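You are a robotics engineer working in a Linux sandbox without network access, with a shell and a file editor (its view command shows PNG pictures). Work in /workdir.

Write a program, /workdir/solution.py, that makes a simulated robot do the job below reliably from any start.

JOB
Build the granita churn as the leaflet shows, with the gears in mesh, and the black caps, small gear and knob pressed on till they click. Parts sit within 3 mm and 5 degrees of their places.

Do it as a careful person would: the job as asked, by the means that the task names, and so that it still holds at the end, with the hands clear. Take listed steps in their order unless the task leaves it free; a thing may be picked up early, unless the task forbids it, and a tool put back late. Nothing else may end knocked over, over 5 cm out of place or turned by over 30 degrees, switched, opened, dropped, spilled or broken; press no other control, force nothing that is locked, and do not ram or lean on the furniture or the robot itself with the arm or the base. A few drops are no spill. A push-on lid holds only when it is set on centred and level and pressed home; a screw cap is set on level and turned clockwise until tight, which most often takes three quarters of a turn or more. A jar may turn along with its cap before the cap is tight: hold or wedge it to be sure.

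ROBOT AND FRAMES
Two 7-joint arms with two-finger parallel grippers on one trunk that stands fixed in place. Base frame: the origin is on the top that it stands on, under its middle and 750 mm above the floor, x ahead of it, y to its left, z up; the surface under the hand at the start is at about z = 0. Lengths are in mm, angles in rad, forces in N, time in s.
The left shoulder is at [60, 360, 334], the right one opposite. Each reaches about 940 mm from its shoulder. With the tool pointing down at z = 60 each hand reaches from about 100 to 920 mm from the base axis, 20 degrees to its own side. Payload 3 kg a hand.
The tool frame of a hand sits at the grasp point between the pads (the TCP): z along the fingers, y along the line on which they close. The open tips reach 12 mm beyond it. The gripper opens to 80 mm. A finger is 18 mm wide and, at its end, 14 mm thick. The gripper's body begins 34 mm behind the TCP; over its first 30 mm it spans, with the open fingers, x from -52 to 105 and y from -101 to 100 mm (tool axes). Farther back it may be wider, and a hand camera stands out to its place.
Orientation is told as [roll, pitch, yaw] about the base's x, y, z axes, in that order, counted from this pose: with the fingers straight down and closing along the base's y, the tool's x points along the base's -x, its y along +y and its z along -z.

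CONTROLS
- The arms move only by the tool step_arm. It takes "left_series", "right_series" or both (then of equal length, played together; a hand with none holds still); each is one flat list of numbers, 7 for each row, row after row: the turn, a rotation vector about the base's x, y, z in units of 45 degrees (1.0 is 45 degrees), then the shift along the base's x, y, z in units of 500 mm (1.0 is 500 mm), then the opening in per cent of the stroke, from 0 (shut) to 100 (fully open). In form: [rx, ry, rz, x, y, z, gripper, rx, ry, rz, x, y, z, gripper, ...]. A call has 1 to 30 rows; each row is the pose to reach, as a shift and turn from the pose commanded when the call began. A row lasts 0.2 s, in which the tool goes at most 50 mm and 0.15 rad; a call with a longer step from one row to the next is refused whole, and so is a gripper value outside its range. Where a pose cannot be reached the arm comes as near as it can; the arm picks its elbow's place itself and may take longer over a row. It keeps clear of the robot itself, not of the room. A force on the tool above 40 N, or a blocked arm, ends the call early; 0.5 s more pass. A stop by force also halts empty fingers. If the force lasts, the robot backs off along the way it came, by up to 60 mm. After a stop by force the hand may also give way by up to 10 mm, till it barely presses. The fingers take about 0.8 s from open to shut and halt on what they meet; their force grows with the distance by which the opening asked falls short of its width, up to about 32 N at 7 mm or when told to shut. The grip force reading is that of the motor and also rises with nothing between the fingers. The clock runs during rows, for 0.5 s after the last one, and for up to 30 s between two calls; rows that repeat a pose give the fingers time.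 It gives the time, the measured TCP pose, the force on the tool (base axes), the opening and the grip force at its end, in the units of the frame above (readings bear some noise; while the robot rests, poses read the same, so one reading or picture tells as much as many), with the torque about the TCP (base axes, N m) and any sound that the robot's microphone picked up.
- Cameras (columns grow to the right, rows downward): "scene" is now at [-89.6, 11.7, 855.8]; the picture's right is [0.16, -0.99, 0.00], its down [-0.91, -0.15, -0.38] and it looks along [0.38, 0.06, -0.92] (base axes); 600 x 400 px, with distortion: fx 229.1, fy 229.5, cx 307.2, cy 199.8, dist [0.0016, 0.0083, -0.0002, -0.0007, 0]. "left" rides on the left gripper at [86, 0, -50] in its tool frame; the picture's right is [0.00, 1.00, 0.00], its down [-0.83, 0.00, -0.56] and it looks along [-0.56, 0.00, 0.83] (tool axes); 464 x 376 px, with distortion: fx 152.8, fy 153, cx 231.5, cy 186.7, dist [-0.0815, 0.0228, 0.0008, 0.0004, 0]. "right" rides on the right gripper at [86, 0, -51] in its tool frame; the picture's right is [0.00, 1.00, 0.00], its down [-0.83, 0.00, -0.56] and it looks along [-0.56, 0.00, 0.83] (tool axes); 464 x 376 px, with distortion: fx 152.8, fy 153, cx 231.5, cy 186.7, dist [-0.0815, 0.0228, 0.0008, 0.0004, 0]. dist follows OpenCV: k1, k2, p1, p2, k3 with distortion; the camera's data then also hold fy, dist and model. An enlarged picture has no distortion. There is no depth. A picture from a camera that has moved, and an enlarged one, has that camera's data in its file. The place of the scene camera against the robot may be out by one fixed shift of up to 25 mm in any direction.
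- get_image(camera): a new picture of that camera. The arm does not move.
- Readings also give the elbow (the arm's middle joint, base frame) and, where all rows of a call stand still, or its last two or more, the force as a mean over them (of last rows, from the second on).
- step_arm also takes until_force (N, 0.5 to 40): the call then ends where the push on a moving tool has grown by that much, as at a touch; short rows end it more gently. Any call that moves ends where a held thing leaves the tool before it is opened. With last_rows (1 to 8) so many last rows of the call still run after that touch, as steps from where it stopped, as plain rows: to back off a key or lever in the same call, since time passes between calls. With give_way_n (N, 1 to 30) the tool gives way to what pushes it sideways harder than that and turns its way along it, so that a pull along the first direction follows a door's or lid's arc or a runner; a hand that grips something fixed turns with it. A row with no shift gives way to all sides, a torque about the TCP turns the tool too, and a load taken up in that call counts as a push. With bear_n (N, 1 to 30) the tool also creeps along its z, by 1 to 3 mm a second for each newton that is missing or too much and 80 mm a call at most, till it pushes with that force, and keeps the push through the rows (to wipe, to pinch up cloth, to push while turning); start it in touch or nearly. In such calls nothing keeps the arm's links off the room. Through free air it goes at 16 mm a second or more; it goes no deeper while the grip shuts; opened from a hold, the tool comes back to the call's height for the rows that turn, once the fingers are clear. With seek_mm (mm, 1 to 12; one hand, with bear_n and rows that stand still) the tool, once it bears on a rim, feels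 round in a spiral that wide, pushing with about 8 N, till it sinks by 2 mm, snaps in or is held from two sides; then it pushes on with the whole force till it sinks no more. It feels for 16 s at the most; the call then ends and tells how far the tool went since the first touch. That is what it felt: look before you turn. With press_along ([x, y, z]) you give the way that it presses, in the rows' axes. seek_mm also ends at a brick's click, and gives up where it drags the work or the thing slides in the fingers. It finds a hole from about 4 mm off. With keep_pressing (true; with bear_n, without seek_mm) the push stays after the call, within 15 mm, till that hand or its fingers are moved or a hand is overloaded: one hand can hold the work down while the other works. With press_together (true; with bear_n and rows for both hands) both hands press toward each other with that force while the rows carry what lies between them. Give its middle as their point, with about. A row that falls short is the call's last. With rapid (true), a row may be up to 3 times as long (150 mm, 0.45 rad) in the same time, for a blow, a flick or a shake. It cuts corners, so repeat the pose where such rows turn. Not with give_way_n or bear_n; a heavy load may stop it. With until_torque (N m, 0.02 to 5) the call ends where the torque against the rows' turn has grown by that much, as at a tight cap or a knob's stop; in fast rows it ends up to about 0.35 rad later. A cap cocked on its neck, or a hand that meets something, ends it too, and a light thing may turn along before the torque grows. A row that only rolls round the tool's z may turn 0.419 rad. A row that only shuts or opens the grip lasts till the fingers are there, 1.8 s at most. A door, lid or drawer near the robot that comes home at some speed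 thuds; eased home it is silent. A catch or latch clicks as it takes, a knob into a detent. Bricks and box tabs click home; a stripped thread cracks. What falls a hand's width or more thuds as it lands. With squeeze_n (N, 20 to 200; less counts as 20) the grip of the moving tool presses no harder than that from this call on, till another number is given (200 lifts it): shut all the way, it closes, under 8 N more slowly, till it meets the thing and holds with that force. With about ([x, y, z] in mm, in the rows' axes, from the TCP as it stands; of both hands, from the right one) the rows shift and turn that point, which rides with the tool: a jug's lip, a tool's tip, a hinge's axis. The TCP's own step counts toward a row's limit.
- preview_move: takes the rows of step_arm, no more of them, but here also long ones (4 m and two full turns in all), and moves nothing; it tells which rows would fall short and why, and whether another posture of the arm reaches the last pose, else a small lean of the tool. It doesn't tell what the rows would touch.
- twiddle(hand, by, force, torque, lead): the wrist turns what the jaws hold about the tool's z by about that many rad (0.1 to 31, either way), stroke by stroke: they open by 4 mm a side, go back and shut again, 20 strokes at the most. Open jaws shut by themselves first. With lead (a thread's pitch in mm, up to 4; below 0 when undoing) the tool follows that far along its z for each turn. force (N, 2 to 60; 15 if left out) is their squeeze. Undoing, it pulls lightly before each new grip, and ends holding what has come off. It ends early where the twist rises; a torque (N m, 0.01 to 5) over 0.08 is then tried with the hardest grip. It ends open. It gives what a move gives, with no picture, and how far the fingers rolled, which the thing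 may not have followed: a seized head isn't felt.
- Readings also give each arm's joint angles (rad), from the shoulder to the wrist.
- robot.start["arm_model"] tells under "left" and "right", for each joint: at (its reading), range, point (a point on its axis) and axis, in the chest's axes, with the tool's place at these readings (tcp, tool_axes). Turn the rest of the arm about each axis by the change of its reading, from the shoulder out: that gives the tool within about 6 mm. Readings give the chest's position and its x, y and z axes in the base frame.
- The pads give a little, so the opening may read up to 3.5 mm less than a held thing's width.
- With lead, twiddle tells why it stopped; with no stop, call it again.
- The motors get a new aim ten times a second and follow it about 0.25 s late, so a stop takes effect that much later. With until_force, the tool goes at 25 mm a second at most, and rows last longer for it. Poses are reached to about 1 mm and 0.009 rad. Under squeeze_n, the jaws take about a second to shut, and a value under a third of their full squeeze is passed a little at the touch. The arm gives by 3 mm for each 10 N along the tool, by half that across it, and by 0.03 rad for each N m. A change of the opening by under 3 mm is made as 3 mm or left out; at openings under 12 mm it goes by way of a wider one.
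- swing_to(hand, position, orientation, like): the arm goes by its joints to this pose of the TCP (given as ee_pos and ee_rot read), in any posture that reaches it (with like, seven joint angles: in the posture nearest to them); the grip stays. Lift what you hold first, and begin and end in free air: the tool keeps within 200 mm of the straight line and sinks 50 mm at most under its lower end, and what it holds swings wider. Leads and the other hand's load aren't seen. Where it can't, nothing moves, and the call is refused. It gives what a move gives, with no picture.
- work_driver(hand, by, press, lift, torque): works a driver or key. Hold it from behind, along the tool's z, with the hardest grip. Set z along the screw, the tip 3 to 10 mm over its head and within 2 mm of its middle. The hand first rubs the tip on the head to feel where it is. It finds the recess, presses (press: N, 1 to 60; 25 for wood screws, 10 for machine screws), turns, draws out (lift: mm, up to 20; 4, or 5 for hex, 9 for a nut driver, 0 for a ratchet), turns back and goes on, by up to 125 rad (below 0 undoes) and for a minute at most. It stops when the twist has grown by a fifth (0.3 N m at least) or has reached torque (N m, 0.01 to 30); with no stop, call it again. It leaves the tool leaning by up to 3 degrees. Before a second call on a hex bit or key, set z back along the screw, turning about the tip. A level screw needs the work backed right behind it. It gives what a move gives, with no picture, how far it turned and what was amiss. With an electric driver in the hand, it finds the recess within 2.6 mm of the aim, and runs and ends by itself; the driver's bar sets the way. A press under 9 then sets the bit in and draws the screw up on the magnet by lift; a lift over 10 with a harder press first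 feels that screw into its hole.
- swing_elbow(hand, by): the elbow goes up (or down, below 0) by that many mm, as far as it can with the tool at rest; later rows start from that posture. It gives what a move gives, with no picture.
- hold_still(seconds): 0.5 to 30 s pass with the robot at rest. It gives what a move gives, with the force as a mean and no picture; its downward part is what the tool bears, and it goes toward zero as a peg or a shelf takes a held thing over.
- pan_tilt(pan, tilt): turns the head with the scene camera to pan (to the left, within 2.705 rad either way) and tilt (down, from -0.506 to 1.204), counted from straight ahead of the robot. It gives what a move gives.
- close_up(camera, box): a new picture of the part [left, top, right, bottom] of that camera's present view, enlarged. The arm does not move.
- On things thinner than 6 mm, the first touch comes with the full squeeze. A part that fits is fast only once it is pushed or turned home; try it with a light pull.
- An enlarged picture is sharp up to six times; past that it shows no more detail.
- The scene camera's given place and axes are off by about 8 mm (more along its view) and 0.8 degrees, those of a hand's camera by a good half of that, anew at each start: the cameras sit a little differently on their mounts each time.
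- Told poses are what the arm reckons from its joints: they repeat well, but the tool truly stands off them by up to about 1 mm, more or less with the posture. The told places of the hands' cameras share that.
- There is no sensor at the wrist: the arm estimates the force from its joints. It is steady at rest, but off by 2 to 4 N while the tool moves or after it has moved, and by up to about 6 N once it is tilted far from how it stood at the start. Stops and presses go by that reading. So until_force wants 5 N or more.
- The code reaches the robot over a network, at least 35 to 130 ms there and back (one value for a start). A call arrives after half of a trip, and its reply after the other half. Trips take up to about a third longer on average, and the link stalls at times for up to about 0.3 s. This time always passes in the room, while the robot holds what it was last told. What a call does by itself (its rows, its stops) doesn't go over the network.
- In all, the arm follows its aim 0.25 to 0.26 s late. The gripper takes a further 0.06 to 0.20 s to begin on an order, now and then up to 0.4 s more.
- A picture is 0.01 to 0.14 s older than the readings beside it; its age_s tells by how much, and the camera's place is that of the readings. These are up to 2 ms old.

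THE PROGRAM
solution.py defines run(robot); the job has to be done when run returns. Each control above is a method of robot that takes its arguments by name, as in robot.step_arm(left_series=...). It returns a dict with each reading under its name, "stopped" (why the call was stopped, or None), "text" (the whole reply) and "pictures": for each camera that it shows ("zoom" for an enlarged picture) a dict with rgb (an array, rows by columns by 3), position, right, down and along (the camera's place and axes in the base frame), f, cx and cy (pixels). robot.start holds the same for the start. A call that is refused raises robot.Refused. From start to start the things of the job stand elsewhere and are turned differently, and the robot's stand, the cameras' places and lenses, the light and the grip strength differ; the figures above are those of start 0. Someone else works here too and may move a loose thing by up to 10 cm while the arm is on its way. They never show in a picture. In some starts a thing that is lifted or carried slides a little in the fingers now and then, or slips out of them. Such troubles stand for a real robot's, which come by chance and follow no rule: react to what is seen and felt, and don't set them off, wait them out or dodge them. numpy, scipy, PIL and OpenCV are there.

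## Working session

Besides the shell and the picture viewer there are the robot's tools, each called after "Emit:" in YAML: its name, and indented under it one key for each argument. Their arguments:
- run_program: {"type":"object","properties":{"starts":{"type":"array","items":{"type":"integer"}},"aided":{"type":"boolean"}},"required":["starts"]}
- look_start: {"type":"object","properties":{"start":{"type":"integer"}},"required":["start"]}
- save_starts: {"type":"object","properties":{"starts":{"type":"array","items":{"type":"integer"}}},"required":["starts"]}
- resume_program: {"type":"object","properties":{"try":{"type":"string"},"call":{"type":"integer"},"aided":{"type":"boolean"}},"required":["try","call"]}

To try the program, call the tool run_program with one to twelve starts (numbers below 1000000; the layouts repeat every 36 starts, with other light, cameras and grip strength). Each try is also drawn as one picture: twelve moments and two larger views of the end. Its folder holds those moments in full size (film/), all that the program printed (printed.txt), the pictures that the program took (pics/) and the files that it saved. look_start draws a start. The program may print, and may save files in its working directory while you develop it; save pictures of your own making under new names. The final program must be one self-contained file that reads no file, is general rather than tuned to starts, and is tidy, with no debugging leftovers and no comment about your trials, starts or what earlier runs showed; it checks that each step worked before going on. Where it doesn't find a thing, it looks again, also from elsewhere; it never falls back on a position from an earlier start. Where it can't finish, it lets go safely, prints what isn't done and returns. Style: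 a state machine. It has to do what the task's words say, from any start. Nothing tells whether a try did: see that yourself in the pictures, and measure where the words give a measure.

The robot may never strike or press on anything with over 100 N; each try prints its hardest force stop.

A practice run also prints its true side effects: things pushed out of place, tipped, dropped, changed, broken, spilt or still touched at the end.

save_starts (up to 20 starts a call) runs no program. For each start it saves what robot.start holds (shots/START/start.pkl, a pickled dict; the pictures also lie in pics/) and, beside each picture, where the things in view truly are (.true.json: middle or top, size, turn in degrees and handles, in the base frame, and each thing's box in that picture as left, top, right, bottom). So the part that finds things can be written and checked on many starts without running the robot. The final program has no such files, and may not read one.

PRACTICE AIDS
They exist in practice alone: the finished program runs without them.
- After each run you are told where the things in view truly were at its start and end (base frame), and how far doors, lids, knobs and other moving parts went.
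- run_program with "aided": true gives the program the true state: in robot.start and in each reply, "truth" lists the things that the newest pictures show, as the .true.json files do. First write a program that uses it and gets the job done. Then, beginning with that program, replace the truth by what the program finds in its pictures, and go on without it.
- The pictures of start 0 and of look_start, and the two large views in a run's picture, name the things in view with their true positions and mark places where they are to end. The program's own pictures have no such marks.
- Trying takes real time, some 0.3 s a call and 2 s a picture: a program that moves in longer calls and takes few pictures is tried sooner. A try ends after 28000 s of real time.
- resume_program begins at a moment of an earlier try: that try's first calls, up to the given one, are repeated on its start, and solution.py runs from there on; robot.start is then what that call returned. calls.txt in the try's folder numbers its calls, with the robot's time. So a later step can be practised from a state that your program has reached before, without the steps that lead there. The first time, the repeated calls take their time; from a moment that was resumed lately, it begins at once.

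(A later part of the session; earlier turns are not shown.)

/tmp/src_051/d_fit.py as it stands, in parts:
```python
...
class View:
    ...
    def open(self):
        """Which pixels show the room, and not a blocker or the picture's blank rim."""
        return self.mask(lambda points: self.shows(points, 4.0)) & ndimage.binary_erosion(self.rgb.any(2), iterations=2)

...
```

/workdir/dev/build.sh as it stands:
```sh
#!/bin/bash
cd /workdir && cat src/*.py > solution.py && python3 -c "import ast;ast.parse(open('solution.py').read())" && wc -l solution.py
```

```bash
cd /workdir; cat src/i_churn.py | sed -n 1,420p
```

```text
# ---------------------------------------------------------------- the state machine

STATIONS = {'right': [(240, -880), (420, -770), (240, -660), (420, -550), (240, -440), (420, -330), (240, -220),
                      (420, -110), (190, -50)],
            'left': [(190, 130), (420, 110), (270, 250), (420, 330), (240, 440)]}
SURVEY_HEIGHT, BELOW_FINGERS = 400.0, (100, 0, 364, 214)
ROUND_THE_STAND = ((-1.6, 290, 10, 0), (-0.6, 330, 130, 0.3), (0.3, 300, -110, -0.4), (1.3, 290, 10, 0),
                   (2.6, 290, 10, 0), (0, 340, -250, -0.6), (0, 400, 0, 0), (0.4, 420, -330, -0.6))
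PARKED = {'right': tool_at(280, -560, 600), 'left': tool_at(260, 490, 620)}
MOST_SETBACKS, MOST_STATES = 36, 200  # for one part
IN_HAND = (1.5, 0.5, 1.5, 0.02, 0.04, 0.01)
TOUCH, BUMP = 7.0, 16.0  # forces

Plan = collections.namedtuple('Plan', 'cost part hand grasp part_pose fetch bring target')


class Churn:
    """Each state is a method that does its share of the job and returns the next state."""

    def __init__(self, robot):
        self.robot = robot
        self.hands = [Hand(robot, name) for name in ('right', 'left')]
        self.trunk = Trunk([hand.arm.shoulder for hand in self.hands])
        unexplored = BENCH[::8, ::8].reshape(-1, 2)
        self.clutter = as_balls(np.c_[unexplored, np.where(unexplored[:, 0] > 400, 250, 150)], 12.0)
        self.walls = np.array([740.0, 700.0])
        bare = Room(self.clutter, self.walls, self.trunk, MAST_BALLS)
        self.parks = {hand.name: bare.best_posture(hand.arm, [PARKED[hand.name]])[1] for hand in self.hands}
        self.close_views, self.wide_views = [], []
        self.stand, self.parts, self.built = None, [], []
        self.plan = None  # for the part that is being dealt with
        self.aim = np.eye(4)  # that part's planned turn on its seat
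        self.bias, self.clarity = np.eye(4), 1.0  # how that part showed in the fingers when it was taken
        self.clicks = 0  # how many the hand had heard before that part
        self.retreat = None  # the height and the pose by which the hand gets back into free air
        self.traces = collections.defaultdict(list)  # where the missing parts of each kind were last
        self.clues = []  # those of these places that are still to be searched
        self.leads, self.decoys = [], []  # where something like it was seen, and where that proved to be something else
        self.setbacks, self.barred, self.trouble, self.failed = 0, [], None, None

    def run(self):
        state, states_spent = self.rise, collections.Counter()
        while state:
            states_spent[len(self.built)] += 1
            if self.setbacks >= MOST_SETBACKS or states_spent[len(self.built)] > MOST_STATES:
                return self.give_up()
            try:
                state = state()
            except (Trouble, self.robot.Refused) as trouble:
                print(f'{state.__name__}: {trouble}')
                self.setbacks, self.trouble, self.failed = self.setbacks + 1, trouble, state
                state = self.recover

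    @property
    def step(self):
        return STEPS[len(self.built)]

    @property
    def part(self):
        return self.plan.part

    @property
    def hand(self):
        return self.plan.hand

    # ------------------------------------------------------------ helpers: moving about

    def other(self, hand):
        return self.hands[hand is self.hands[0]]

    def room(self, hand, without=None, parked=True):
        """What a hand must keep clear of, with the other arm parked or where it is."""
        other = self.other(hand)
        things = [as_balls(part.skin, 0.0) for part in self.parts if part is not without
                  and part.holder not in self.hands and not (without and part.holder is without)]
        links = np.vstack([other.arm.column,
                           other.arm.balls(self.parks[other.name] if parked else other.joints, other.load)])
        return Room(np.vstack([self.clutter] + things), self.walls, self.trunk,
                    np.vstack([MAST_BALLS, links + (0, 0, 0, 18), (*other.arm.shoulder, Trunk.SHOULDER_FENCE)]))

    def park(self, hand):
        if norm(origin(hand.pose) - origin(PARKED[hand.name])) > 20:
            hand.travel(self.parks[hand.name], self.room(hand, parked=False))

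    def go(self, hand, posture):
        """Takes a hand to a posture, once the other arm is out of the way."""
        self.park(self.other(hand))
        hand.travel(posture, self.room(hand))

    def go_to(self, way):
        """Takes the hand to the top of a way, and asks the robot whether it would follow it down."""
        try:
            self.go(self.hand, way.posture)
            if not self.hand.can_follow(between(*way.poses[1:], 5)):
                raise NoWay(f'the {self.hand.name} arm cannot reach down as planned')
        except NoWay:
            self.barred.append((self.hand.name, way.poses[-1]))
            raise
        self.retreat = way.poses[1][2, 3], way.poses[0]

    def back_off(self):
        """Takes the hand straight up, and from there as far back to where it came down from as the arm will go."""
        if self.retreat:
            (height, hover), hand = self.retreat, self.hand
            with contextlib.suppress(FellShort):
                if hand.pose[2, 3] < height - 2:
                    hand.move(raised(hand.pose, height - hand.pose[2, 3]), pace=12)
            with contextlib.suppress(FellShort):
                if hand.pose[2, 3] < hover[2, 3] - 5:
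                    hand.move(hover, pace=25)
            self.retreat = None

    def let_go(self):
        self.hand.unload()
        self.hand.grip(self.plan.grasp.width + RELEASE)
        if self.plan.grasp.entry and self.retreat:
            self.hand.slide(-self.hand.pose[:3, 2] * self.plan.grasp.entry, pace=10)
        self.back_off()

    def visit(self, hand, poses, count):
        """Takes the hand to as many of the poses as it can reach, up to `count`; yields at each."""
        room = self.room(hand)
        for pose in poses:
            found = count and room.around_hand(pose, hand.gap) > 15 and room.best_posture(hand.arm, [pose], 3.0)
            if found and room.around_arm(hand.arm, found[1], hand.load) > 10:
                try:
                    self.go(hand, found[1])
                except NoWay:
                    continue
                count -= 1
                yield pose

    def circle_over(self, hand, point, height, count):
        """Visits poses from which the hand's camera looks down on a point from several sides."""
        heading = yaw_of(hand.pose @ POINTING_DOWN)
        poses = [standing(*point[:2], height + back / 3, heading + turned) @ tool_at(-back, 0, 0)
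                 for back in (0, 110, 220) for turned in (0, 1.2, -1.2, 2.4, -2.4)]
        return self.visit(hand, poses, count)

    def tour(self, hand, variant):
        """Visits the stations over the hand's side of the bench; each `variant` has other points of view."""
        heading, aside = 0.5 * np.sin(2.0 * variant), 50 * np.sin(1.3 * variant)
        stations = [tool_at(x, y + aside, SURVEY_HEIGHT, heading) for x, y in STATIONS[hand.name]]
        return self.visit(hand, stations, len(stations))

    # ------------------------------------------------------------ helpers: looking

    def screened(self, views, part):
        """The views, with the hand and all the other parts as what may hide `part`."""
        for view in views:
            view.blockers[1:] = [(other.shape, other.pose) for other in self.parts if other is not part
                                 and norm(origin(other.pose) - origin(part.pose)) < 250]
        return views

    def look(self, hand, part, margin):
        return self.screened([hand.look_at(part.skin[::20], margin)], part)[0]

    def views_over(self, points, margin, height):
        """Pictures of some points from several sides, by the nearer hand if it can get there."""
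        middle, hands = np.atleast_2d(points).mean(0), [hand for hand in self.hands if hand.aimed]
        busy = self.plan and self.hand
        for hand in sorted(hands, key=lambda each: norm(each.arm.shoulder - middle) - 300 * (each is busy)):
            if hand.opening < Hand.STROKE and not hand.held_gap:
                hand.grip(Hand.STROKE)
            if views := [hand.look_at(points, margin) for _ in self.circle_over(hand, middle, height, 3)]:
                return views
        return []

    def views_round_stand(self, hand):
        x, y, _ = origin(self.stand.pose)
        ahead = np.arctan2(y - hand.arm.shoulder[1], x - hand.arm.shoulder[0])
        poses = [standing(x, y, z, ahead + hand.arm.side * heading) @ tool_at(forward, 0, 0, 0, lean)
                 for heading, z, forward, lean in ROUND_THE_STAND]
        return [self.look(hand, self.stand, 15) for _ in self.visit(hand, poses, 5)]

    def is_new(self, part):
        return not any(overlap(each, part) for each in self.parts)

    def was_there(self, find):
        """A find's merit in the pictures of the survey."""
        return settle(find.rest, find.spot, self.close_views, 3, False)[1]

    def doubt(self, find):
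        """What to take off a find's merit for being far from the missing part's traces, or there from the start."""
        away = min((norm(origin(find.spot) - trace) for trace in self.traces[find.kind.name]), default=100)
        return 0.3 * self.was_there(find) + away / 5000 if away > 40 else 0.0

    def sifted(self, views):
        """The views, less those known parts in them that could be taken for the one that is sought."""
        for part in self.parts:
            if part.shape.paint.tint == self.step.kind.shape.paint.tint and (
                    part.holder or part is self.stand or settle(part.rest, part.spot, views, 4, False)[1] > FOUND):
                for view in views:
                    view.claim(part.shape, part.pose)
        return views

    def strayed(self):
        """Whether the part lies too far from where it was planned for."""
        part, grasp = self.part, self.plan.grasp
        room = self.room(self.hand, without=part).around_hand(part.spot @ grasp.pose, opening_for(grasp))
        return norm(part.skin - carry(self.plan.part_pose, part.shape.skin)).max() > (4 if room > 1 else 0.8)

    def sight_loose(self, span, least, turned):
        """Takes a close look at the part on the bench and updates its pose; its merit must be above `least`.

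        What shows of the bridge has to match better, as its long edges still do when it has been moved along them.
        """
        part, view = self.part, self.look(self.hand, self.part, span + 6)
        spot, mark = settle(part.rest, part.spot, [view], span, turned)
        support, paint, _ = evidence(part.rest.shape, spot, view)
        if mark < least or part.rest is BRIDGE.rests[0] and support ** 2 * paint < 0.38:
            raise Lost(f'the {part.kind.name} is not where it was')
        part.lay(part.rest, spot)

    def sight_stand(self, views):
        """Updates the stand's pose, and so those of the parts in it; tells whether the views show enough for that."""
        stand, views = self.stand, self.screened(views, self.stand)
        if edge_count(stand.shape, stand.pose, views) < 70:
            return False
        for span in (3, 10, 30):
            pose = stand.pose if span == 3 else search(stand.shape, stand.pose, views, (span, span, 0, 0, 0, span / 120))
            pose, support = fit(stand.shape, pose, views, (span, span, 0.3, 0, 0, span / 120))
            if support > 0.62:
                stand.local = pose
                return True
        raise StandMoved('the stand is not where it was')

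    def sight_seat(self):
        """Updates the seat's pose by the stand and, where the hand hides that, by the part that bears the seat.

        The large gear is always looked at, as it may have been turned.
        """
        base, stand_seen = self.base(), self.sight_stand([self.look(self.hand, self.stand, 10)])
        free = base.kind is LARGE_GEAR
        if base is self.stand or stand_seen and not free:
            return
        views = [self.look(self.hand, base, 8)]
        if edge_count(base.shape, base.pose, views) > 70:
            starts = base.pose, search(base.shape, base.pose, views, (2.5, 2.5, 2, 0, 0, free * PI / 24))
            pose, support = best_fit(base.shape, starts, views, (1.5, 1.5, 1.5, 0, 0, 0.04))
            if support < 0.35:
                raise StandMoved(f'the {base.kind.name} is not where it was')
            base.attach(self.stand, crank_turned(pose, views) if free else pose)

    def fit_load(self, view, local):
        """The pose of the held part in the tool's frame, as the view shows it near `local`, and its support."""
        tool, support = fit(self.part.shape.moved(local), view.tool, [view], IN_HAND, (8, 5, 3, 2, 2))
        return inverse(view.tool) @ tool @ local, support

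    def sight_load(self):
        """Follows the held part, which may have slid or swung in the fingers."""
        view, last = self.look(self.hand, self.part, 14), self.part.local @ inverse(self.bias)
        seen, support = self.fit_load(view, last)
        if support < self.clarity - 0.04:
            found = search(self.part.shape.moved(last), view.tool, [view], (8, 0, 10, 0, 0.25, 0))
            starts = [inverse(view.tool) @ found] + [shift(*-view.tool[2, :3] * slide) for slide in (3, 6, 9, 12)]
            other = max((self.fit_load(view, start @ last) for start in starts), key=lambda each: each[1])
            if other[1] > support + 0.06:
                seen, support = other
        if support > 0.4 * self.clarity:
            self.part.local = seen @ self.bias

    def sight_built(self):
        """Looks at the part on its seat from two sides and updates its pose; tells whether it is there."""
        part, hand, views, closer = self.part, self.hand, [], []
        for _ in self.circle_over(hand, origin(part.pose), 260, 2):
            views.append(self.look(hand, self.stand, 10))
            closer.append(self.look(hand, part, 14))
        self.sight_stand(views)
        closer, twist = self.screened(closer, part), 0.05 * bool(part.kind.period)
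        starts = [part.pose, search(part.shape, part.pose, closer, (3, 3, 3, 0, 0, twist))]
        pose, support = best_fit(part.shape, starts, closer, (2, 2, 3, 0, 0, twist))
        if support < 0.55:
            higher = search(part.shape, raised(part.pose, 8), closer, (4, 4, 8, 0, 0, 2 * twist))
            pose, support = best_fit(part.shape, (pose, higher), closer, (2, 2, 3, 0.05, 0.05, twist))
        part.attach(self.stand, pose)
        return support > 0.75 or merit(part.shape, pose, closer) > 0.2

    # ------------------------------------------------------------ helpers: planning

    def base(self):
        return next((part for part in self.built if part.kind is self.step.base), self.stand)

    def seat(self):
        """The pose that the present step's part is to have."""
        step, stand = self.step, self.stand.pose
        x, y, _ = carry(inverse(stand) @ self.base().pose, (*step.at, 0))
        return stand @ standing(x, y, step.z, step.yaw)

    def height(self):
        """How far the part is above its seat."""
        return self.part.pose[2, 3] - self.seat()[2, 3]

    def seats(self, part):
        """The (cost, pose) pairs in which a part may sit on its seat."""
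        seat = self.seat()
        if part.kind is not LARGE_GEAR:
            return [(0.0, seat @ turn(Z * yaw)) for yaw in spins(part.kind.period)]
        small = self.built[-1].pose
        across = np.arctan2(*(origin(seat) - origin(small))[1::-1])
        meshing = across - CRANK_TO_TOOTH - (yaw_of(small) + PI / 12 - across) / 2
        first = wrap(meshing - yaw_of(seat), PI / 12)
        return [(EASY if yaw else 0.0, seat @ turn(Z * (first + yaw))) for yaw in spins(PI / 12)]

    def free_spots(self, part, rest, room):
        """Yields spots on the bench, with much room around them, on which a part may be put down in a rest."""
        grid = np.array([(x, y, 20) for x in range(240, 520, 20) for y in range(-440, 320, 20)], float)
        yaws = np.arange(0, rest.period - 0.01, PI / 6) if rest.alike > 1 else [0.0]
        footprint = thinned(rest.shape.skin * (1, 1, 0), 25)
        space = np.array([room.around_points(grid[:, None] + carry(turn(Z * yaw), footprint)).min(1) for yaw in yaws])
        worth = np.minimum(space, 90) - norm(grid[:, :2] - (330, origin(self.stand.pose)[1])) / 15
        worth[:, norm(grid[:, :2] - origin(part.pose)[:2]) < 30] -= 50
        for trace in itertools.chain(*self.traces.values()):
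            worth[:, norm(grid - trace) < 150] -= 60
        worth[space < 20] = -np.inf
        while np.isfinite(worth.max()):
            row, cell = np.unravel_index(worth.argmax(), worth.shape)
            yield standing(*grid[cell, :2], 0, yaws[row])
            worth[row, norm(grid - grid[cell]) < 70] = -np.inf

    def holds(self, part, room):
        """The (tool pose in the part's frame, width) by which it is held, or those for which there is room."""
        if part.holder:
            return [(inverse(part.local), self.plan.grasp.width)]
        spots = [part.spot @ turn(Z * yaw) for yaw in spins(part.rest.period)]
        fitting = (grasp for grasp in part.rest.grasps if grasp.cost < HARD
                   and any(room.around_hand(spot @ grasp.pose, opening_for(grasp)) > 1.5 for spot in spots))
        return [(hold_of(part.rest, grasp), grasp.width) for grasp in itertools.islice(fitting, 12)]

    def stopovers(self, part, bound=EASY - 0.5, rest=None, brinks=()):
        """The (cost, pose) pairs in which a part may be put down so that it can then be built in within `bound`.

        In any `rest` but the first it is enough that a hand can then take the part. It may be let go in `brinks`.
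        """
        rest, kept, targets = rest or part.kind.rests[0], (part.rest, part.holder, part.local), []
        room = self.room(self.hands[0], without=part)
        holds = self.holds(part, room)
        poses = [turn(Z * yaw) @ pose for pose in brinks or [rest.pose] for yaw in spins(rest.period * (rest.alike > 1))]
        spots = (spot for spot in itertools.islice(self.free_spots(part, rest, room), 250) if any(
            room.around_hand(spot @ pose @ hold, width + RELEASE) > 4 for pose in poses for hold, width in holds))
        for spot in list(itertools.islice(spots, 40 if rest.alike > 1 else 4)):
            part.lay(rest, spot)
            onward = self.best_plan(part, self.seats(part) if rest is part.kind.rests[0] else None, bound)
            if onward:
                targets += [(onward.cost / 3, spot @ pose) for pose in poses]
            if len(targets) > max(5, len(poses)):
                break
        part.rest, part.holder, part.local = kept
        return targets

    def turnovers(self, part):
        """The same for a fallen part, halfway to standing again: on its side or, if it has any, in its brinks."""
        if part.rest.plain is part.kind.rests[0]:
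            return []
        return self.stopovers(part, rest=None if part.kind.brinks else part.kind.rests[1], brinks=part.kind.brinks)

    def removals(self, part):
        """The same for a fallen part as it lies."""
        return [] if part.rest.plain is part.kind.rests[0] else self.stopovers(part, rest=part.rest.plain)

    def allowed(self, hand, ends):
        """The (cost, tool pose) pairs, with no end of cost for those at which this hand has failed."""
        barred = [pose for name, pose in self.barred if name == hand.name]
        return [(np.inf if any(norm(origin(end) - origin(pose)) < 6 and norm(rotvec_between(end, pose)) < 0.12
                               for pose in barred) else cost, end) for cost, end in ends]

    def heights(self, targets):
        """How far over these targets (cost, pose) the way down is plumb, and where it begins: above the posts."""
        if on_bench(self.step.kind, targets[0][1]):
            return (NEAR,), 130
        return (self.step.lead + 14,), max(self.step.lead + 45, 205 - targets[0][1][2, 3])

    def best_plan(self, part, targets, bound):
        """The cheapest way to take a part to one of the `targets` (cost, pose) or, with None, just to take it.

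        With a `bound` over HARD the part is to be tugged, so it needs no room to be lifted.
        """
        rooms = {hand: self.room(hand, without=part) for hand in self.hands if hand.aimed}
        room, best, lifted = next(iter(rooms.values())), None, bound <= HARD
        poses = [part.spot @ turn(Z * yaw) @ part.rest.pose for yaw in spins(part.rest.period)]
        for grasp in part.rest.grasps:
            if grasp.cost + 0.3 >= bound:
                break
            gap, hold = opening_for(grasp), hold_of(part.rest, grasp)
            picks = priced(room, [(grasp.cost, pose) for pose in poses], inverse(part.rest.pose) @ grasp.pose, gap)
            if min(cost for cost, _ in picks) >= bound:
                continue
            places = priced(room, targets or [], hold, grasp.width + RELEASE)
            load = carry(inverse(hold), part.shape.skin[::8]) if lifted else NO_LOAD
            for hand in rooms:
                change = 0.3 if self.plan and hand is not self.hand else 0.0
                left = bound - change - min((cost for cost, _ in places), default=0.0)
                fetch = best_way(rooms[hand], hand.arm, self.allowed(hand, picks), gap, load, left)
                if fetch and not targets:
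                    bound = change + fetch.cost
                    best = Plan(bound, part, hand, grasp, poses[fetch.end], fetch, None, None)
                elif fetch and (bring := best_way(rooms[hand], hand.arm, self.allowed(hand, places), gap, load,
                                                  bound - change - fetch.cost, *self.heights(targets))):
                    bound = change + fetch.cost + bring.cost
                    best = Plan(bound, part, hand, grasp, poses[fetch.end], fetch, bring, targets[bring.end][1])
        return best

    def tug_holds(self, part, count):
        """Up to `count` different plans for taking hold of a part that is to be tugged."""
        kept, plans = self.barred, []
        while len(plans) < count and (plan := self.best_plan(part, None, 3 * HARD)):
            plans.append(plan)
            self.barred = self.barred + [(hand.name, plan.fetch.poses[-1]) for hand in self.hands]
        self.barred = kept
        return plans

    def best_tug(self, thing, plans, way):
        """The first of the `plans` that will slide a thing along `way`, priced by how well the next part can then be taken."""
        body = np.vstack([part.skin[::4] for part in self.parts if thing in (part, part.holder)])
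        rooms, kept = {hand: self.room(hand, without=thing) for hand in self.hands}, thing.local
        for plan in plans:
            start, end, hand = plan.fetch.poses[2], shift(*way) @ plan.fetch.poses[2], plan.hand
            if (passable(rooms[hand], start, end, plan.grasp.width, carry(inverse(start), body))
```

```bash
cd /workdir; cat src/i_churn.py | sed -n 420,891p
```

```text
            if (passable(rooms[hand], start, end, plan.grasp.width, carry(inverse(start), body))
                    and rooms[hand].best_posture(hand.arm, [start, end])):
                thing.local = shift(*way) @ kept
                away = best_way(self.room(hand, without=plan.part), hand.arm, [(0.0, end)], plan.grasp.width + RELEASE,
                                NO_LOAD, HARD)
                takes = [take.cost for part in self.loose() if away and (take := self.best_plan(part, None, HARD))]
                thing.local = kept
                if away:
                    return takes and plan._replace(cost=min(takes), bring=away)

    def cheapest(self, parts, offer, bound):
        """The best plan for taking any of the parts to one of the targets on `offer` for it."""
        best = None
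        for part in parts:
            targets = offer(part)
            best = targets and self.best_plan(part, targets, best.cost if best else bound) or best
        return best

    def loose(self):
        """The parts on the bench that would do for the present step."""
        return [part for part in self.parts if part.kind is self.step.kind and part.holder is None]

    def missing(self, kind):
        return sum(step.kind is kind for step in STEPS) - sum(part.kind is kind for part in self.parts)

    def mislay(self, part, *poses):
        """Forgets where a part is; it will be looked for where it seemed to be, and then near these poses."""
        self.traces[part.kind.name][:0] = [origin(pose) * (1, 1, 0) for pose in (part.pose, *poses)]
        self.parts.remove(part)

    def adopt(self, plan):
        self.plan, self.aim = plan, inverse(self.seat()) @ plan.target

    # ------------------------------------------------------------ states: getting to know the bench

    def rise(self):
        for hand in self.hands:
            hand.move(raised(hand.pose, max(0, SURVEY_HEIGHT - hand.pose[2, 3])))
        return self.survey

    def survey(self):
        self.close_views, self.wide_views = [], []
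        for hand in self.hands:
            views = []
            for _ in self.tour(hand, self.setbacks):
                views.append(hand.look(BELOW_FINGERS))
                self.wide_views.append(hand.look_wide())
            if not views:
                raise Trouble(f'the {hand.name} hand reached no point of view')
            hand.wood = np.median([view.wood for view in views if view.colours], 0)
            self.close_views += views
        self.walls = np.minimum(bench_limits(self.wide_views) - 5, 735)
        return self.find_stand

    def find_stand(self):
        found = candidates(STAND.rests, self.close_views, 0)
        if not found:
            raise Trouble('the stand is not to be seen')
        self.stand = Part(STAND, *found[0][1:])
        self.parts = [self.stand]
        return self.calibrate

    def calibrate(self):
        """Finds how each camera truly sits on its hand, from views all round the stand.

        The hand that gets farther round it also tells where the stand is.
        """
        stand, seen = self.stand, []
        rounds = [self.views_round_stand(hand) for hand in reversed(self.hands)]
        for views in sorted(filter(None, rounds), key=lambda views: norm(np.mean([view.pose[:2, 0] for view in views], 0))):
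            pose, support = fit_camera(stand.shape, stand.pose, views, bool(seen))
            if support > 0.7 and len(views) > 1:
                hand = views[0].hand
                hand.correction, hand.aimed = inverse(views[0].told) @ views[0].pose, True
                stand.local, seen = pose, seen + views
        if not seen:
            raise Trouble('the cameras could not be calibrated on the stand')
        for view in self.close_views + self.wide_views:
            view.pose = view.told @ view.hand.correction
        vote = badge_side(stand.pose, seen + self.close_views)
        if abs(vote) < 0.1:
            raise Trouble('the badge on the stand is not to be seen')
        stand.local = stand.pose @ turn(Z * PI * (vote < 0))
        return self.map_bench

    def map_bench(self):
        for kind in (PACK, CAN, PADDLE, LID, BRIDGE, LARGE_GEAR, CAP, SMALL_GEAR, KNOB):
            for mark, rest, spot in candidates(kind.rests[:1], self.close_views, self.missing(kind)):
                if self.missing(kind) and mark > FOUND and self.is_new(part := Part(kind, rest, spot)):
                    self.parts.append(part)
        self.clutter = clutter(obstacle_points(self.wide_views), self.parts)
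        self.wide_views = []
        return self.choose

    # ------------------------------------------------------------ states: fetching a part

    def choose(self):
        """Picks the next part and a plan for it: straight to its seat if that is easy, else by way of a free spot."""
        if len(self.built) == len(STEPS):
            return self.finish
        if not self.loose():
            return self.start_search
        best = self.cheapest(self.loose(), self.seats, EASY)
        in_reach = [] if best else [part for part in self.loose() if self.best_plan(part, None, HARD)]
        for offer in (self.stopovers, self.seats, functools.partial(self.stopovers, bound=HARD), self.turnovers,
                      self.removals):
            best = best or self.cheapest(in_reach, offer, HARD)
        if not best:
            return self.make_room
        self.adopt(best)
        best.part.local = best.part_pose
        return self.approach

    def make_room(self):
        """Plans a short tug, at the next part or else at the stand, after which a hand can take that part."""
        choices = [(part, [part]) for part in self.loose()]
        if any(norm(origin(part.pose) - origin(self.stand.pose)) < 320 for part in self.loose()):
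            choices.append((self.stand, [part for part in self.built if part.kind is PACK]))
        for thing, handles in choices:
            plans = [plan for part in handles for plan in self.tug_holds(part, 1 if part.holder else 10)]
            plans.sort(key=lambda plan: plan.cost)
            for length in (42, 75, 110) if plans else ():
                tugs = [tug for way in length * circle(12) if (tug := self.best_tug(thing, plans, way))]
                if tugs:
                    self.plan = min(tugs, key=lambda tug: tug.cost)
                    return self.tug
        return self.trim_margins

    def trim_margins(self):
        """Gives up some of the safety margin over the clutter near the next part; the hand will feel its way there."""
        for part in self.loose():
            self.clutter[norm(self.clutter[:, :2] - origin(part.pose)[:2]) < 150, 2] -= 12
        self.setbacks += 6
        raise Trouble(f'there is no clear way to take the {self.step.kind.name}')

    def tug(self):
        """Slides a part over the bench, or the stand by a pack that sits in it."""
        hand, part, plan = self.hand, self.part, self.plan
        thing, way = part.holder or part, origin(plan.bring.poses[2]) - origin(plan.fetch.poses[2])
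        self.setbacks += 2
        self.go_to(plan.fetch)
        hand.grip(opening_for(plan.grasp))
        if thing is part:
            part.local = plan.part_pose
            self.sight_loose(8, 0.35, False)
            if self.strayed():
                return self.replan
        pose = part.spot @ plan.grasp.pose if thing is part else plan.fetch.poses[2]
        self.come_near(pose, plan.fetch.lift)
        if plan.grasp.width:
            self.close_fingers(pose)
            hand.slide(way + Z, pace=3, until_force=34)
        elif not hand.slide(-Z * (plan.fetch.lift + 4), pace=3, until_force=TOUCH):
            hand.slide(-Z * 2.5)
            hand.slide(way, pace=3, until_force=25)
            hand.slide(Z * 6)
        moved = shift(*(origin(hand.pose) - origin(pose))[:2])
        thing.local = moved @ thing.spot @ plan.grasp.swing @ thing.rest.pose if thing is part else moved @ thing.pose
        self.retreat = plan.bring.poses[1][2, 3], plan.bring.poses[0]
        self.let_go()
        if part.propped or not plan.grasp.width:
            self.mislay(part)
        return self.resume if thing is part else self.seek_stand

    def approach(self):
        self.go_to(self.plan.fetch)
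        if self.hand.opening < Hand.STROKE:
            self.hand.grip(Hand.STROKE)
        self.sight_loose(8, 0.55 if self.part.propped else 0.35, self.part.kind is not PACK)
        return self.replan if self.strayed() else self.grasp

    def replan(self):
        self.setbacks, self.retreat = self.setbacks + 1, None
        return self.choose

    def grasp(self):
        part, hand = self.part, self.hand
        hand.grip(opening_for(self.plan.grasp))
        self.come_near(part.spot @ self.plan.grasp.pose, self.plan.fetch.lift)
        self.sight_loose(2, 0.3, False)
        self.close_on(part.spot @ self.plan.grasp.pose)
        way_out = self.trunk.way_out(part.skin)
        if way_out.any():
            hand.slide(Z * 5)
            hand.slide(way_out, pace=10)
        return self.carry

    def come_near(self, pose, height):
        self.hand.move(raised(pose @ shift(z=-self.plan.grasp.entry), height), until_force=BUMP)

    def close_fingers(self, pose):
        """Goes down around the part and grips it."""
        entry = self.plan.grasp.entry
        for stop in (pose @ shift(z=-entry), pose @ shift(z=-5)) if entry else [raised(pose, 5)]:
            self.hand.move(stop, pace=6, until_force=TOUCH + 1)
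        self.hand.move(pose, pace=3)
        self.hand.grip(0)
        if abs(self.hand.gap - self.plan.grasp.width) > 2.5:
            raise Lost(f'the fingers did not close on the {self.part.kind.name} as they should')

    def close_on(self, pose):
        """Grips the part and notes how it lies in the fingers."""
        part, hand = self.part, self.hand
        self.close_fingers(pose)
        part.local = part.local if part.holder else part.spot @ self.plan.grasp.swing @ part.rest.pose
        view = self.look(hand, part, 10)
        x, _, z = carry(inverse(view.tool), origin(pose))
        nod = rotvec_between(view.tool, pose) @ pose[:3, 1]
        part.holder, part.local = hand, shift(x, 0, z) @ turn(Y * nod) @ inverse(pose) @ part.pose
        seen, self.clarity = self.fit_load(view, part.local)
        self.bias = inverse(seen) @ part.local
        hand.take_on(carry(part.local, part.shape.skin))
        self.clicks = hand.clicks

    def carry(self):
        self.back_off()
        self.sight_load()
        self.go_to(self.plan.bring)
        return self.set_down if on_bench(self.part.kind, self.plan.target) else self.insert

    def route(self):
        """Plans anew for the part in the hand: to its seat or, after repeated trouble, to a free spot."""
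        part, plan, hand = self.part, self.plan, self.hand
        room, load = self.room(hand), carry(part.local, part.shape.skin[::8])
        offers = [self.seats, self.stopovers] if self.setbacks % 3 else [self.stopovers, self.seats]
        for offer in offers + [self.turnovers, self.removals]:
            targets = offer(part)
            places = self.allowed(hand, priced(room, targets, inverse(part.local), plan.grasp.width + RELEASE))
            bring = targets and best_way(room, hand.arm, places, hand.gap, load, HARD, *self.heights(targets))
            if bring:
                self.adopt(plan._replace(bring=bring, target=targets[bring.end][1]))
                return self.carry
        raise Trouble(f'there is nowhere to take the {part.kind.name}')

    def set_down(self):
        part, hand = self.part, self.hand
        self.sight_load()
        pose = self.plan.target @ inverse(part.local)
        hand.move(raised(pose, NEAR))
        if hand.slide(-Z * (NEAR - 5), pace=5, until_force=TOUCH):
            hand.slide(-Z * min(7, hand.clearance - 1.6), pace=1.2, until_force=5)
        rest = min(part.kind.rests, key=lambda each: norm(each.pose[2, :3] - self.plan.target[2, :3]))
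        part.lay(rest, self.plan.target @ inverse(rest.pose))
        self.let_go()
        self.setbacks += 1
        if tilt_of(part.spot) > 0.1 or self.failed == self.lower:
            self.mislay(part)
        return self.resume

    # ------------------------------------------------------------ states: building it in

    def insert(self):
        """Brings the part over its seat, looking at both on the way down."""
        part, step, hand = self.part, self.step, self.hand
        for height in (step.lead + 14, step.lead + 2.5):
            self.sight_load()
            self.sight_seat()
            over = raised(self.seat() @ self.aim, height) @ inverse(part.local)
            hand.align(over, carry(part.local, part.shape.skin[::10]))
        self.retreat = over[2, 3] + 8, self.retreat[1]
        return self.lower

    def lower(self):
        """Lowers the part till it bears, and feels for the way on wherever it catches."""
        hand, catches = self.hand, 0
        while self.height() > 4:
            before = self.height()
            way, pace = (12, 1.5) if before > self.step.lead - 4 or catches else (before - 3, 4)
            if not hand.slide(-Z * min(way, before - 2), pace=pace, until_force=TOUCH) and self.height() > before - 1:
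                self.sight_load()
                if self.height() < max(4, self.step.lead - 60):
                    break
                catches += 1
                if catches > 4:
                    raise Trouble(f'the {self.part.kind.name} did not go in')
                self.work_free(catches)
        return self.press

    def work_free(self, catches):
        """Twists the large gear into mesh; feels in a spiral for any other hole."""
        hand, down = self.hand, [0, 0, -1]
        if self.part.kind is LARGE_GEAR and self.height() < GEAR_THICKNESS + 1 and catches % 2:
            twists = np.outer(np.sin(np.arange(1, 17) * PI / 8), (0, 0, 0, 0, 0, 0.12))
            hand.rows(twists, bear_n=6, press_along=down, about=(origin(self.part.pose) - origin(hand.pose)).tolist())
        else:
            hand.rows(np.zeros((3, 6)), bear_n=12, seek_mm=3, press_along=down)

    def press(self):
        hand = self.hand
        for push in (16, 23) if self.step.clicks else (10,):
            if hand.clicks == self.clicks:
                more = push - np.clip(hand.force[2] - 3, 0, push - 5)
                hand.slide(-Z * (max(self.height(), 0) + 3 + 0.4 * more), pace=1.2, until_force=float(more))
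        return self.centre if self.part.kind is LID else self.release

    def centre(self):
        """Draws the can and the paddle onto the stand's axis by the lid, so that the bridge will go on."""
        off = origin(self.stand.pose) - origin(self.part.pose)
        self.hand.align(shift(*off[:2], 0.6) @ self.hand.pose, np.zeros((1, 3)))
        for part in self.built[-2:]:
            part.local = shift(*-origin(part.local)[:2]) @ part.local
        return self.release

    def release(self):
        self.part.attach(self.stand, self.seat() @ self.aim)
        self.let_go()
        return self.check

    def check(self):
        """Looks whether the part sits as it should."""
        part, hand = self.part, self.hand
        hand.grip(Hand.STROKE)
        if not self.sight_built():
            raise Lost(f'the {part.kind.name} is not on its seat')
        clicked = hand.clicks != self.clicks
        if self.height() > (5 if clicked else 2.5) or self.step.clicks and not clicked:
            self.setbacks += 2
            return self.push_home if self.step.clicks and self.height() < 5 else self.retake
        self.built.append(part)
        self.setbacks, self.barred, self.failed = 0, [], None
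        return self.choose

    def retake(self):
        """Takes off a part that is not home, to set it on anew; a light pull tells whether it is fast after all."""
        hand, pose = self.hand, self.part.pose @ hold_of(self.part.rest, self.plan.grasp)
        self.go_to(self.plan.bring)
        hand.grip(opening_for(self.plan.grasp))
        self.come_near(pose, NEAR)
        self.retreat = pose[2, 3] + self.step.lead + 14, self.retreat[1]
        self.close_on(pose)
        if hand.slide(Z * 8, pace=1.5, until_force=12):
            return self.carry
        self.clicks -= self.step.clicks
        return self.press

    def push_home(self):
        """Presses on the top of a part that has not clicked, with the fingers shut."""
        part, hand = self.part, self.hand
        top = part.skin[:, 2].max()
        room, ends = self.room(hand, without=part), [tool_at(*origin(part.pose)[:2], top + 11.7, yaw) for yaw in spins(0)]
        way = best_way(room, hand.arm, priced(room, [(0.0, end) for end in ends], np.eye(4), 0), 0, NO_LOAD,
                       HARD, rise=70)
        if not way:
            raise Trouble(f'there is no way to press on the {part.kind.name}')
        self.go_to(way)
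        hand.grip(0)
        hand.move(raised(way.poses[-1], 5), pace=10)
        hand.slide(-Z * 24, pace=1.2, until_force=30)
        self.back_off()
        return self.retake if hand.clicks == self.clicks else self.check

    # ------------------------------------------------------------ states: trouble and the end

    def recover(self):
        """Gets the hand back into free air and decides where to take up the job again."""
        if self.wide_views or not self.stand:
            return self.survey
        if self.failed in (self.trim_margins, self.route):
            self.barred = []
        if self.failed in (self.grasp, self.tug):
            self.barred.append((self.hand.name, self.plan.fetch.poses[-1]))
        if not self.plan or self.part not in self.parts:
            return self.choose
        part, hand = self.part, self.hand
        shaken = isinstance(self.trouble, (StandMoved, Bumped)) or self.failed == self.tug
        if part in self.built:
            if self.retreat:
                self.let_go()
            return self.seek_stand if shaken else self.choose
        if hand.held_gap:
            self.back_off()
            return self.seek_stand if shaken else self.route
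        slipped, missed = part.holder is hand, isinstance(self.trouble, Lost)
        if slipped and self.failed in (self.insert, self.lower, self.press):
            return self.release
        if slipped or missed:
            self.mislay(part, *[self.plan.part_pose] * slipped)
        self.let_go()
        return self.seek_stand if shaken else self.resume

    def resume(self):
        """Takes up the job again by what has become of the part."""
        if self.part not in self.parts:
            return self.start_search
        if self.part.holder is self.hand:
            return self.route
        return self.choose if self.part.holder is None or self.part in self.built else self.check

    def start_search(self):
        self.clues, self.decoys = self.traces[self.step.kind.name][:3], []
        return self.seek

    def seek(self):
        """Looks for a missing part: around where it was last seen, then, if the job cannot go on, all over the bench."""
        kind, clue = self.step.kind, self.clues[:1]
        if clue:
            views = self.views_over(self.clues.pop(0), 170, 300)
        elif self.loose():
            return self.choose
        else:
            self.setbacks, self.decoys = self.setbacks + 3, self.decoys[-3:]
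            views = [hand.look(BELOW_FINGERS) for hand in self.hands for _ in self.tour(hand, self.setbacks)]
        found = candidates(kind.rests, self.sifted(views), 3)
        if clue and len(views) > 1 and all(mark < SURE for mark, _, _ in found):
            found.append(anyhow(kind, views, clue[0], 190))
        finds = [(mark, Part(kind, rest, spot)) for mark, rest, spot in found if mark > LIKELY]
        finds = sorted(((mark - self.doubt(find), find) for mark, find in finds), key=lambda each: -each[0])
        self.leads = [(mark, find) for mark, find in finds if mark > LIKELY]
        return self.inspect

    def inspect(self):
        """Takes a close look at the likeliest lead, to tell whether it is the part and how it lies."""
        kind = self.step.kind
        leads = [lead for lead in self.leads if all(norm(origin(lead[1].spot) - decoy) > 20 for decoy in self.decoys)]
        if not leads:
            return self.seek
        first_mark, lead = leads[0]
        views = self.sifted(self.views_over(lead.skin[::10], 25, lead.skin[:, 2].max() + 130))
        mark, rest, spot = identify(lead, views)
        if mark < 0.36 or mark - self.doubt(part := Part(kind, rest, spot)) + max(first_mark - mark, 0) / 3 < FOUND:
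            self.decoys.append(origin(lead.spot))
            self.setbacks += 1
            return self.inspect if len(self.decoys) % 2 else self.seek
        for other in self.parts[1:]:
            if other.holder is None and overlap(other, part) and merit(other.shape, other.pose, views) < FOUND:
                self.mislay(other)
        self.parts.append(part)
        if self.was_there(part) > LIKELY:
            self.clutter = apart_from([part], self.clutter)
        self.leads = [each for each in leads[1:] if not overlap(each[1], part)]
        if self.missing(kind):
            return self.inspect
        self.traces[kind.name].clear()
        return self.choose

    def seek_stand(self):
        """Finds the stand again after it has been moved."""
        stand = self.stand
        views = self.views_over(origin(stand.pose), 220, 380)
        found = [spot for mark, _, spot in candidates(STAND.rests, views, 0) if mark > 0.2
                 and norm(origin(spot) - origin(stand.pose)) < 160]
        if found:
            stand.local = found[0] @ turn(Z * PI * (found[0][:3, 0] @ stand.pose[:3, 0] < 0))
        self.sight_stand(views)
        return self.resume

    def give_up(self):
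        """Puts down what is held, clears the hands away and tells what is left to do."""
        for last_step in (self.put_away, *(functools.partial(self.park, hand) for hand in self.hands)):
            try:
                last_step()
            except (Trouble, self.robot.Refused) as trouble:
                print(f'give_up: {trouble}')
        print('Not done:', ', '.join(step.kind.name for step in STEPS[len(self.built):]) or 'parking the hands')

    def put_away(self):
        if self.plan and self.hand.held_gap:
            self.back_off()
            self.adopt(self.plan._replace(bring=self.plan.fetch, target=self.plan.part_pose))
            self.go_to(self.plan.bring)
            self.set_down()
        elif self.plan:
            self.let_go()

    def finish(self):
        for hand in self.hands:
            self.park(hand)
        print('The churn is built.')


def run(robot):
    Churn(robot).run()
```

```bash
cd /workdir; cat src/f_hand.py; cat dev/lg.sh; cat dev/stub.py
```

```text
# ---------------------------------------------------------------- driving the hands

FINEST_PIXEL = 0.17  # mm; the shapes are no truer than that


class Trouble(Exception):
    """A step did not go as planned; the state machine decides what to do about it."""


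class NoWay(Trouble):
    """An arm found no clear way to where it should go."""


class FellShort(Trouble):
    """An arm could not go all the way."""


class Bumped(Trouble):
    """A hand has met something on its way."""


class Lost(Trouble):
    """A part is not where it should be."""


class StandMoved(Trouble):
    """The stand is not where it was."""


class Hand:
    """One arm with its gripper and camera."""

    STROKE = 80.0

    def __init__(self, robot, name):
        self.robot, self.name, self.reading = robot, name, robot.start
        self.arm = Arm(robot.start['arm_model'][name], robot.start['chest position'])
        self.lens = robot.start['pictures'][name]
        self.mounts = [inverse(self.pose) @ camera_pose(self.lens)]
        self.correction, self.aimed = np.eye(4), False
        self.opening = self.STROKE
        self.load, self.held_gap = np.zeros((0, 4)), 0.0
        self.clicks, self.wood = 0, None

    @property
    def pose(self):
        pose = shift(*self.reading[self.name + '_ee_pos'])
        pose[:3, :3] = Rotation.from_euler('xyz', self.reading[self.name + '_ee_rot']).as_matrix()
        return pose @ POINTING_DOWN

    @property
    def joints(self):
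        return np.array(self.reading[self.name + '_joint angles'])

    @property
    def gap(self):
        return self.reading[self.name + '_finger_gap']

    @property
    def force(self):
        return np.array(self.reading[self.name + '_force'])

    @property
    def clearance(self):
        """How far the gripper is above the bench."""
        return carry(self.pose, hand_corners(round(self.gap)))[:, 2].min()

    @property
    def mount(self):
        """Where the camera is told to sit on the tool, averaged over the readings."""
        mount = shift(*np.median([origin(pose) for pose in self.mounts], 0))
        mount[:3, :3] = Rotation.from_matrix([pose[:3, :3] for pose in self.mounts]).mean().as_matrix()
        return mount

    def take_on(self, points):
        """From now on the hand carries a thing with these points (tool frame)."""
        self.load, self.held_gap = as_balls(thinned(points, 20), 12.0), self.gap

    def unload(self):
        self.load, self.held_gap = np.zeros((0, 4)), 0.0

    def note(self, reading):
        self.reading = reading
        self.clicks += any(word in str(reading.get('heard')) for word in ('snap', 'click'))
        if self.gap < max(self.held_gap - 5, self.held_gap / 2):
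            self.unload()
            raise Lost(f'the {self.name} hand has lost its load')
        return reading

    def series(self, steps):
        return {self.name + '_series': [float(value) for step in steps for value in (
            *np.divide(step[3:], PI / 4), *np.divide(step[:3], 500), 100 * self.opening / self.STROKE)]}

    def steps_to(self, poses):
        return [np.r_[origin(pose) - origin(self.pose), rotvec_between(self.pose, pose)] for pose in poses]

    def can_follow(self, poses):
        """Whether the robot itself finds the way through these poses in reach."""
        return 'every row is in reach' in self.robot.preview_move(**self.series(self.steps_to(poses)))['text']

    def rows(self, steps, **options):
        """Plays steps (shift, turn) from the commanded pose; tells whether all of them were played."""
        reading = self.note(self.robot.step_arm(**self.series(steps), **options))
        if any('out of reach' in key for key in reading):
            raise FellShort(f'the {self.name} arm fell short of its pose')
        return not reading['stopped']

    def slide(self, way, turning=(0, 0, 0), pace=30.0, **options):
        """Moves the tool by `way` in a straight line, `pace` mm to a row; tells whether nothing stopped it."""
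        count = max(1, int(np.ceil(max(norm(way) / pace, norm(turning) / 0.11))))
        step = np.r_[way, turning] / count
        return all(self.rows(np.outer(np.arange(1, min(30, count - done) + 1), step), **options)
                   for done in range(0, count, 30))

    def move(self, pose, **options):
        if not self.slide(origin(pose) - origin(self.pose), rotvec_between(self.pose, pose), **options):
            raise Bumped(f'the {self.name} hand was stopped on its way')

    def align(self, pose, points):
        """Moves to a pose and takes up what the arm lags, till `points` (tool frame) are over their places."""
        for _ in range(4):
            self.move(pose)
            if norm((carry(pose, points) - carry(self.pose, points))[:, :2]).max() < 0.6:
                break

    def grip(self, opening, **options):
        self.opening = float(np.clip(opening, 0, self.STROKE))
        self.rows(np.zeros((1, 6)), **options)

    def wait(self, seconds=0.5):
        self.note(self.robot.hold_still(seconds=seconds))

    def travel(self, goal, room):
        """Goes by the joints to a posture, on a way that is clear of the room."""
        for _ in range(3):
            start = self.joints
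            for way in itertools.islice(room.routes(self.arm, start, goal, self.load), 4):
                postures = [joints for begin, end in zip([start] + way, way) for joints in np.linspace(
                    begin, end, 2 + int(np.abs(end - begin)[:6].max()))[1:]]
                if all(self.swing(joints) or self.glide(joints) for joints in postures):
                    return
                if np.abs(self.joints - start).max() > 0.05:
                    break
            else:
                break
        raise NoWay(f'the {self.name} arm found no clear way')

    def swing(self, joints):
        """Has the robot swing the arm to a posture; tells whether it would."""
        pose = self.arm.tool(joints)
        angles = Rotation.from_matrix((pose @ POINTING_DOWN)[:3, :3]).as_euler('xyz')
        try:
            reading = self.robot.swing_to(hand=self.name, position=origin(pose).tolist(), orientation=angles.tolist(),
                                          like=joints.tolist())
        except self.robot.Refused:
            return False
        if self.note(reading)['stopped']:
            raise Bumped(f'the {self.name} arm was stopped on its way: {reading["stopped"]}')
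        return True

    def glide(self, joints):
        """The same by rows, which the robot plays closer to its trunk than it will swing."""
        count = 1 + int(np.abs(joints - self.joints).sum() / 0.05)
        poses = [self.arm.tool(each) for each in np.linspace(self.joints, joints, count + 1)[1:]]
        for done in range(0, count, 30):
            if not self.can_follow(poses[done:done + 30]):
                return False
            if not self.rows(self.steps_to(poses[done:done + 30])):
                raise Bumped(f'the {self.name} arm was stopped on its way')
        return True

    def view(self, picture):
        told = camera_pose(picture)
        self.mounts = self.mounts[-40:] + [inverse(self.pose) @ told]
        tool = told @ inverse(self.mount)
        view = View(picture, told @ self.correction, [(hand_shape(round(self.gap)), tool)], self.wood)
        view.hand, view.told, view.tool = self, told, tool
        return view

    def look_wide(self):
        return self.view(self.robot.get_image(camera=self.name)['pictures'][self.name])

    def look(self, box):
        box = [int(round(value)) for value in box]
        return self.view(self.robot.close_up(camera=self.name, box=box)['pictures']['zoom'])

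    def look_at(self, points, margin):
        """An enlarged picture that takes in the points and `margin` mm around them."""
        lens = self.lens
        local = carry(inverse(self.pose @ self.mount @ self.correction), np.atleast_2d(points))
        depth = np.maximum(local[:, 2:], 30)
        flat = np.clip(local[:, :2] / depth, -1.6, 1.6)
        square = (flat ** 2).sum(1, keepdims=True)
        bulge = 1 + lens['dist'][0] * square + lens['dist'][1] * square ** 2
        pixels = (lens['cx'], lens['cy']) + lens['f'] * flat * bulge
        extra = lens['f'] * margin / depth * np.sqrt(1 + square)
        size = np.array(lens['rgb'].shape[1::-1])
        low, high = (pixels - extra).min(0), (pixels + extra).max(0)
        half = size / 2 * np.clip(((high - low) / size).max(), max(1 / 6, FINEST_PIXEL * lens['f'] / depth.mean()), 1)
        middle = np.clip((low + high) / 2, half, size - half)
        return self.look(np.r_[middle - half, middle + half])
#!/bin/bash
# usage: lg.sh RUN [pattern]
grep -E "${2:-plan|local|TROUBLE|preview|TOUCH|REFUSED|stopped|sound|click}" /workdir/runs/$1*/log.txt | sed 's/{.until_force.: /{uf /; s/stopped in row/row/; s/ (left hand)//; s/ (right hand)//; s/   */ /g' | cut -c1-${3:-240}
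import sys; sys.path.insert(0,'/workdir/dev')
from debug import run
```

```bash
cd /workdir; dev/build.sh; python3 - <<'E'
import ast,re,collections
src=open('solution.py').read()
t=ast.parse(src)
names=collections.Counter(re.findall(r'[A-Za-z_][A-Za-z_0-9]*',src))
defs=[]
for n in ast.walk(t):
    if isinstance(n,(ast.FunctionDef,ast.ClassDef)): defs.append(n.name)
    if isinstance(n,ast.Name) and isinstance(n.ctx,ast.Store): defs.append(n.id)
    if isinstance(n,ast.Attribute) and isinstance(n.ctx,ast.Store): defs.append(n.attr)
    if isinstance(n,ast.arg): defs.append(n.arg)
    if isinstance(n,(ast.Import,ast.ImportFrom)):
        defs+= [(a.asname or a.name).split('.')[0] for a in n.names]
print([d for d in set(defs) if names[d]<2])
# unused locals
for f in ast.walk(t):
    if isinstance(f,ast.FunctionDef):
        st={n.id for n in ast.walk(f) if isinstance(n,ast.Name) and isinstance(n.ctx,ast.Store)}|{a.arg for a in f.args.args}
        ld={n.id for n in ast.walk(f) if isinstance(n,ast.Name) and isinstance(n.ctx,ast.Load)}
        u=st-ld-{'_','self'}
        if u: print(f.name,u)
print(collections.Counter(min(len(l),130)//5*5 for l in src.splitlines() if len(l)>115))
for i,l in enumerate(src.splitlines(),1):
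    if len(l)>120: print(i,len(l))
E
grep -n "print(" solution.py; grep -n "open(\|pickle\|truth" solution.py; grep -n "\.wait(" solution.py dev/*.py
```

```text
2648 solution.py
['wait']
Counter({115: 34, 120: 16, 125: 3})
125 122
1254 125
1354 121
1355 122
1416 122
1467 123
1562 122
1566 123
1636 125
1717 121
1980 121
2097 121
2172 127
2246 124
2516 122
2570 121
1809:                print(f'{state.__name__}: {trouble}')
2629:                print(f'give_up: {trouble}')
2630:        print('Not done:', ', '.join(step.kind.name for step in STEPS[len(self.built):]) or 'parking the hands')
2644:        print('The churn is built.')
521:    def open(self):
dev/drops.py:16:            was=origin(part.pose);self.parts.remove(part);hand.wait(2);self.back_off();hand.grip(80)
dev/e1.py:19:        h.slide((40,0,0),pace=40);h.slide((-40,40,0),pace=45);h.slide((0,-40,0),pace=40);h.wait(3);out.append(tr(c,name))
dev/heaps.py:31:            was=part.skin.mean(0);hand.unload();hand.grip(min(80,plan.grasp.width+14));self.parts.remove(part);hand.wait(1.5)
```

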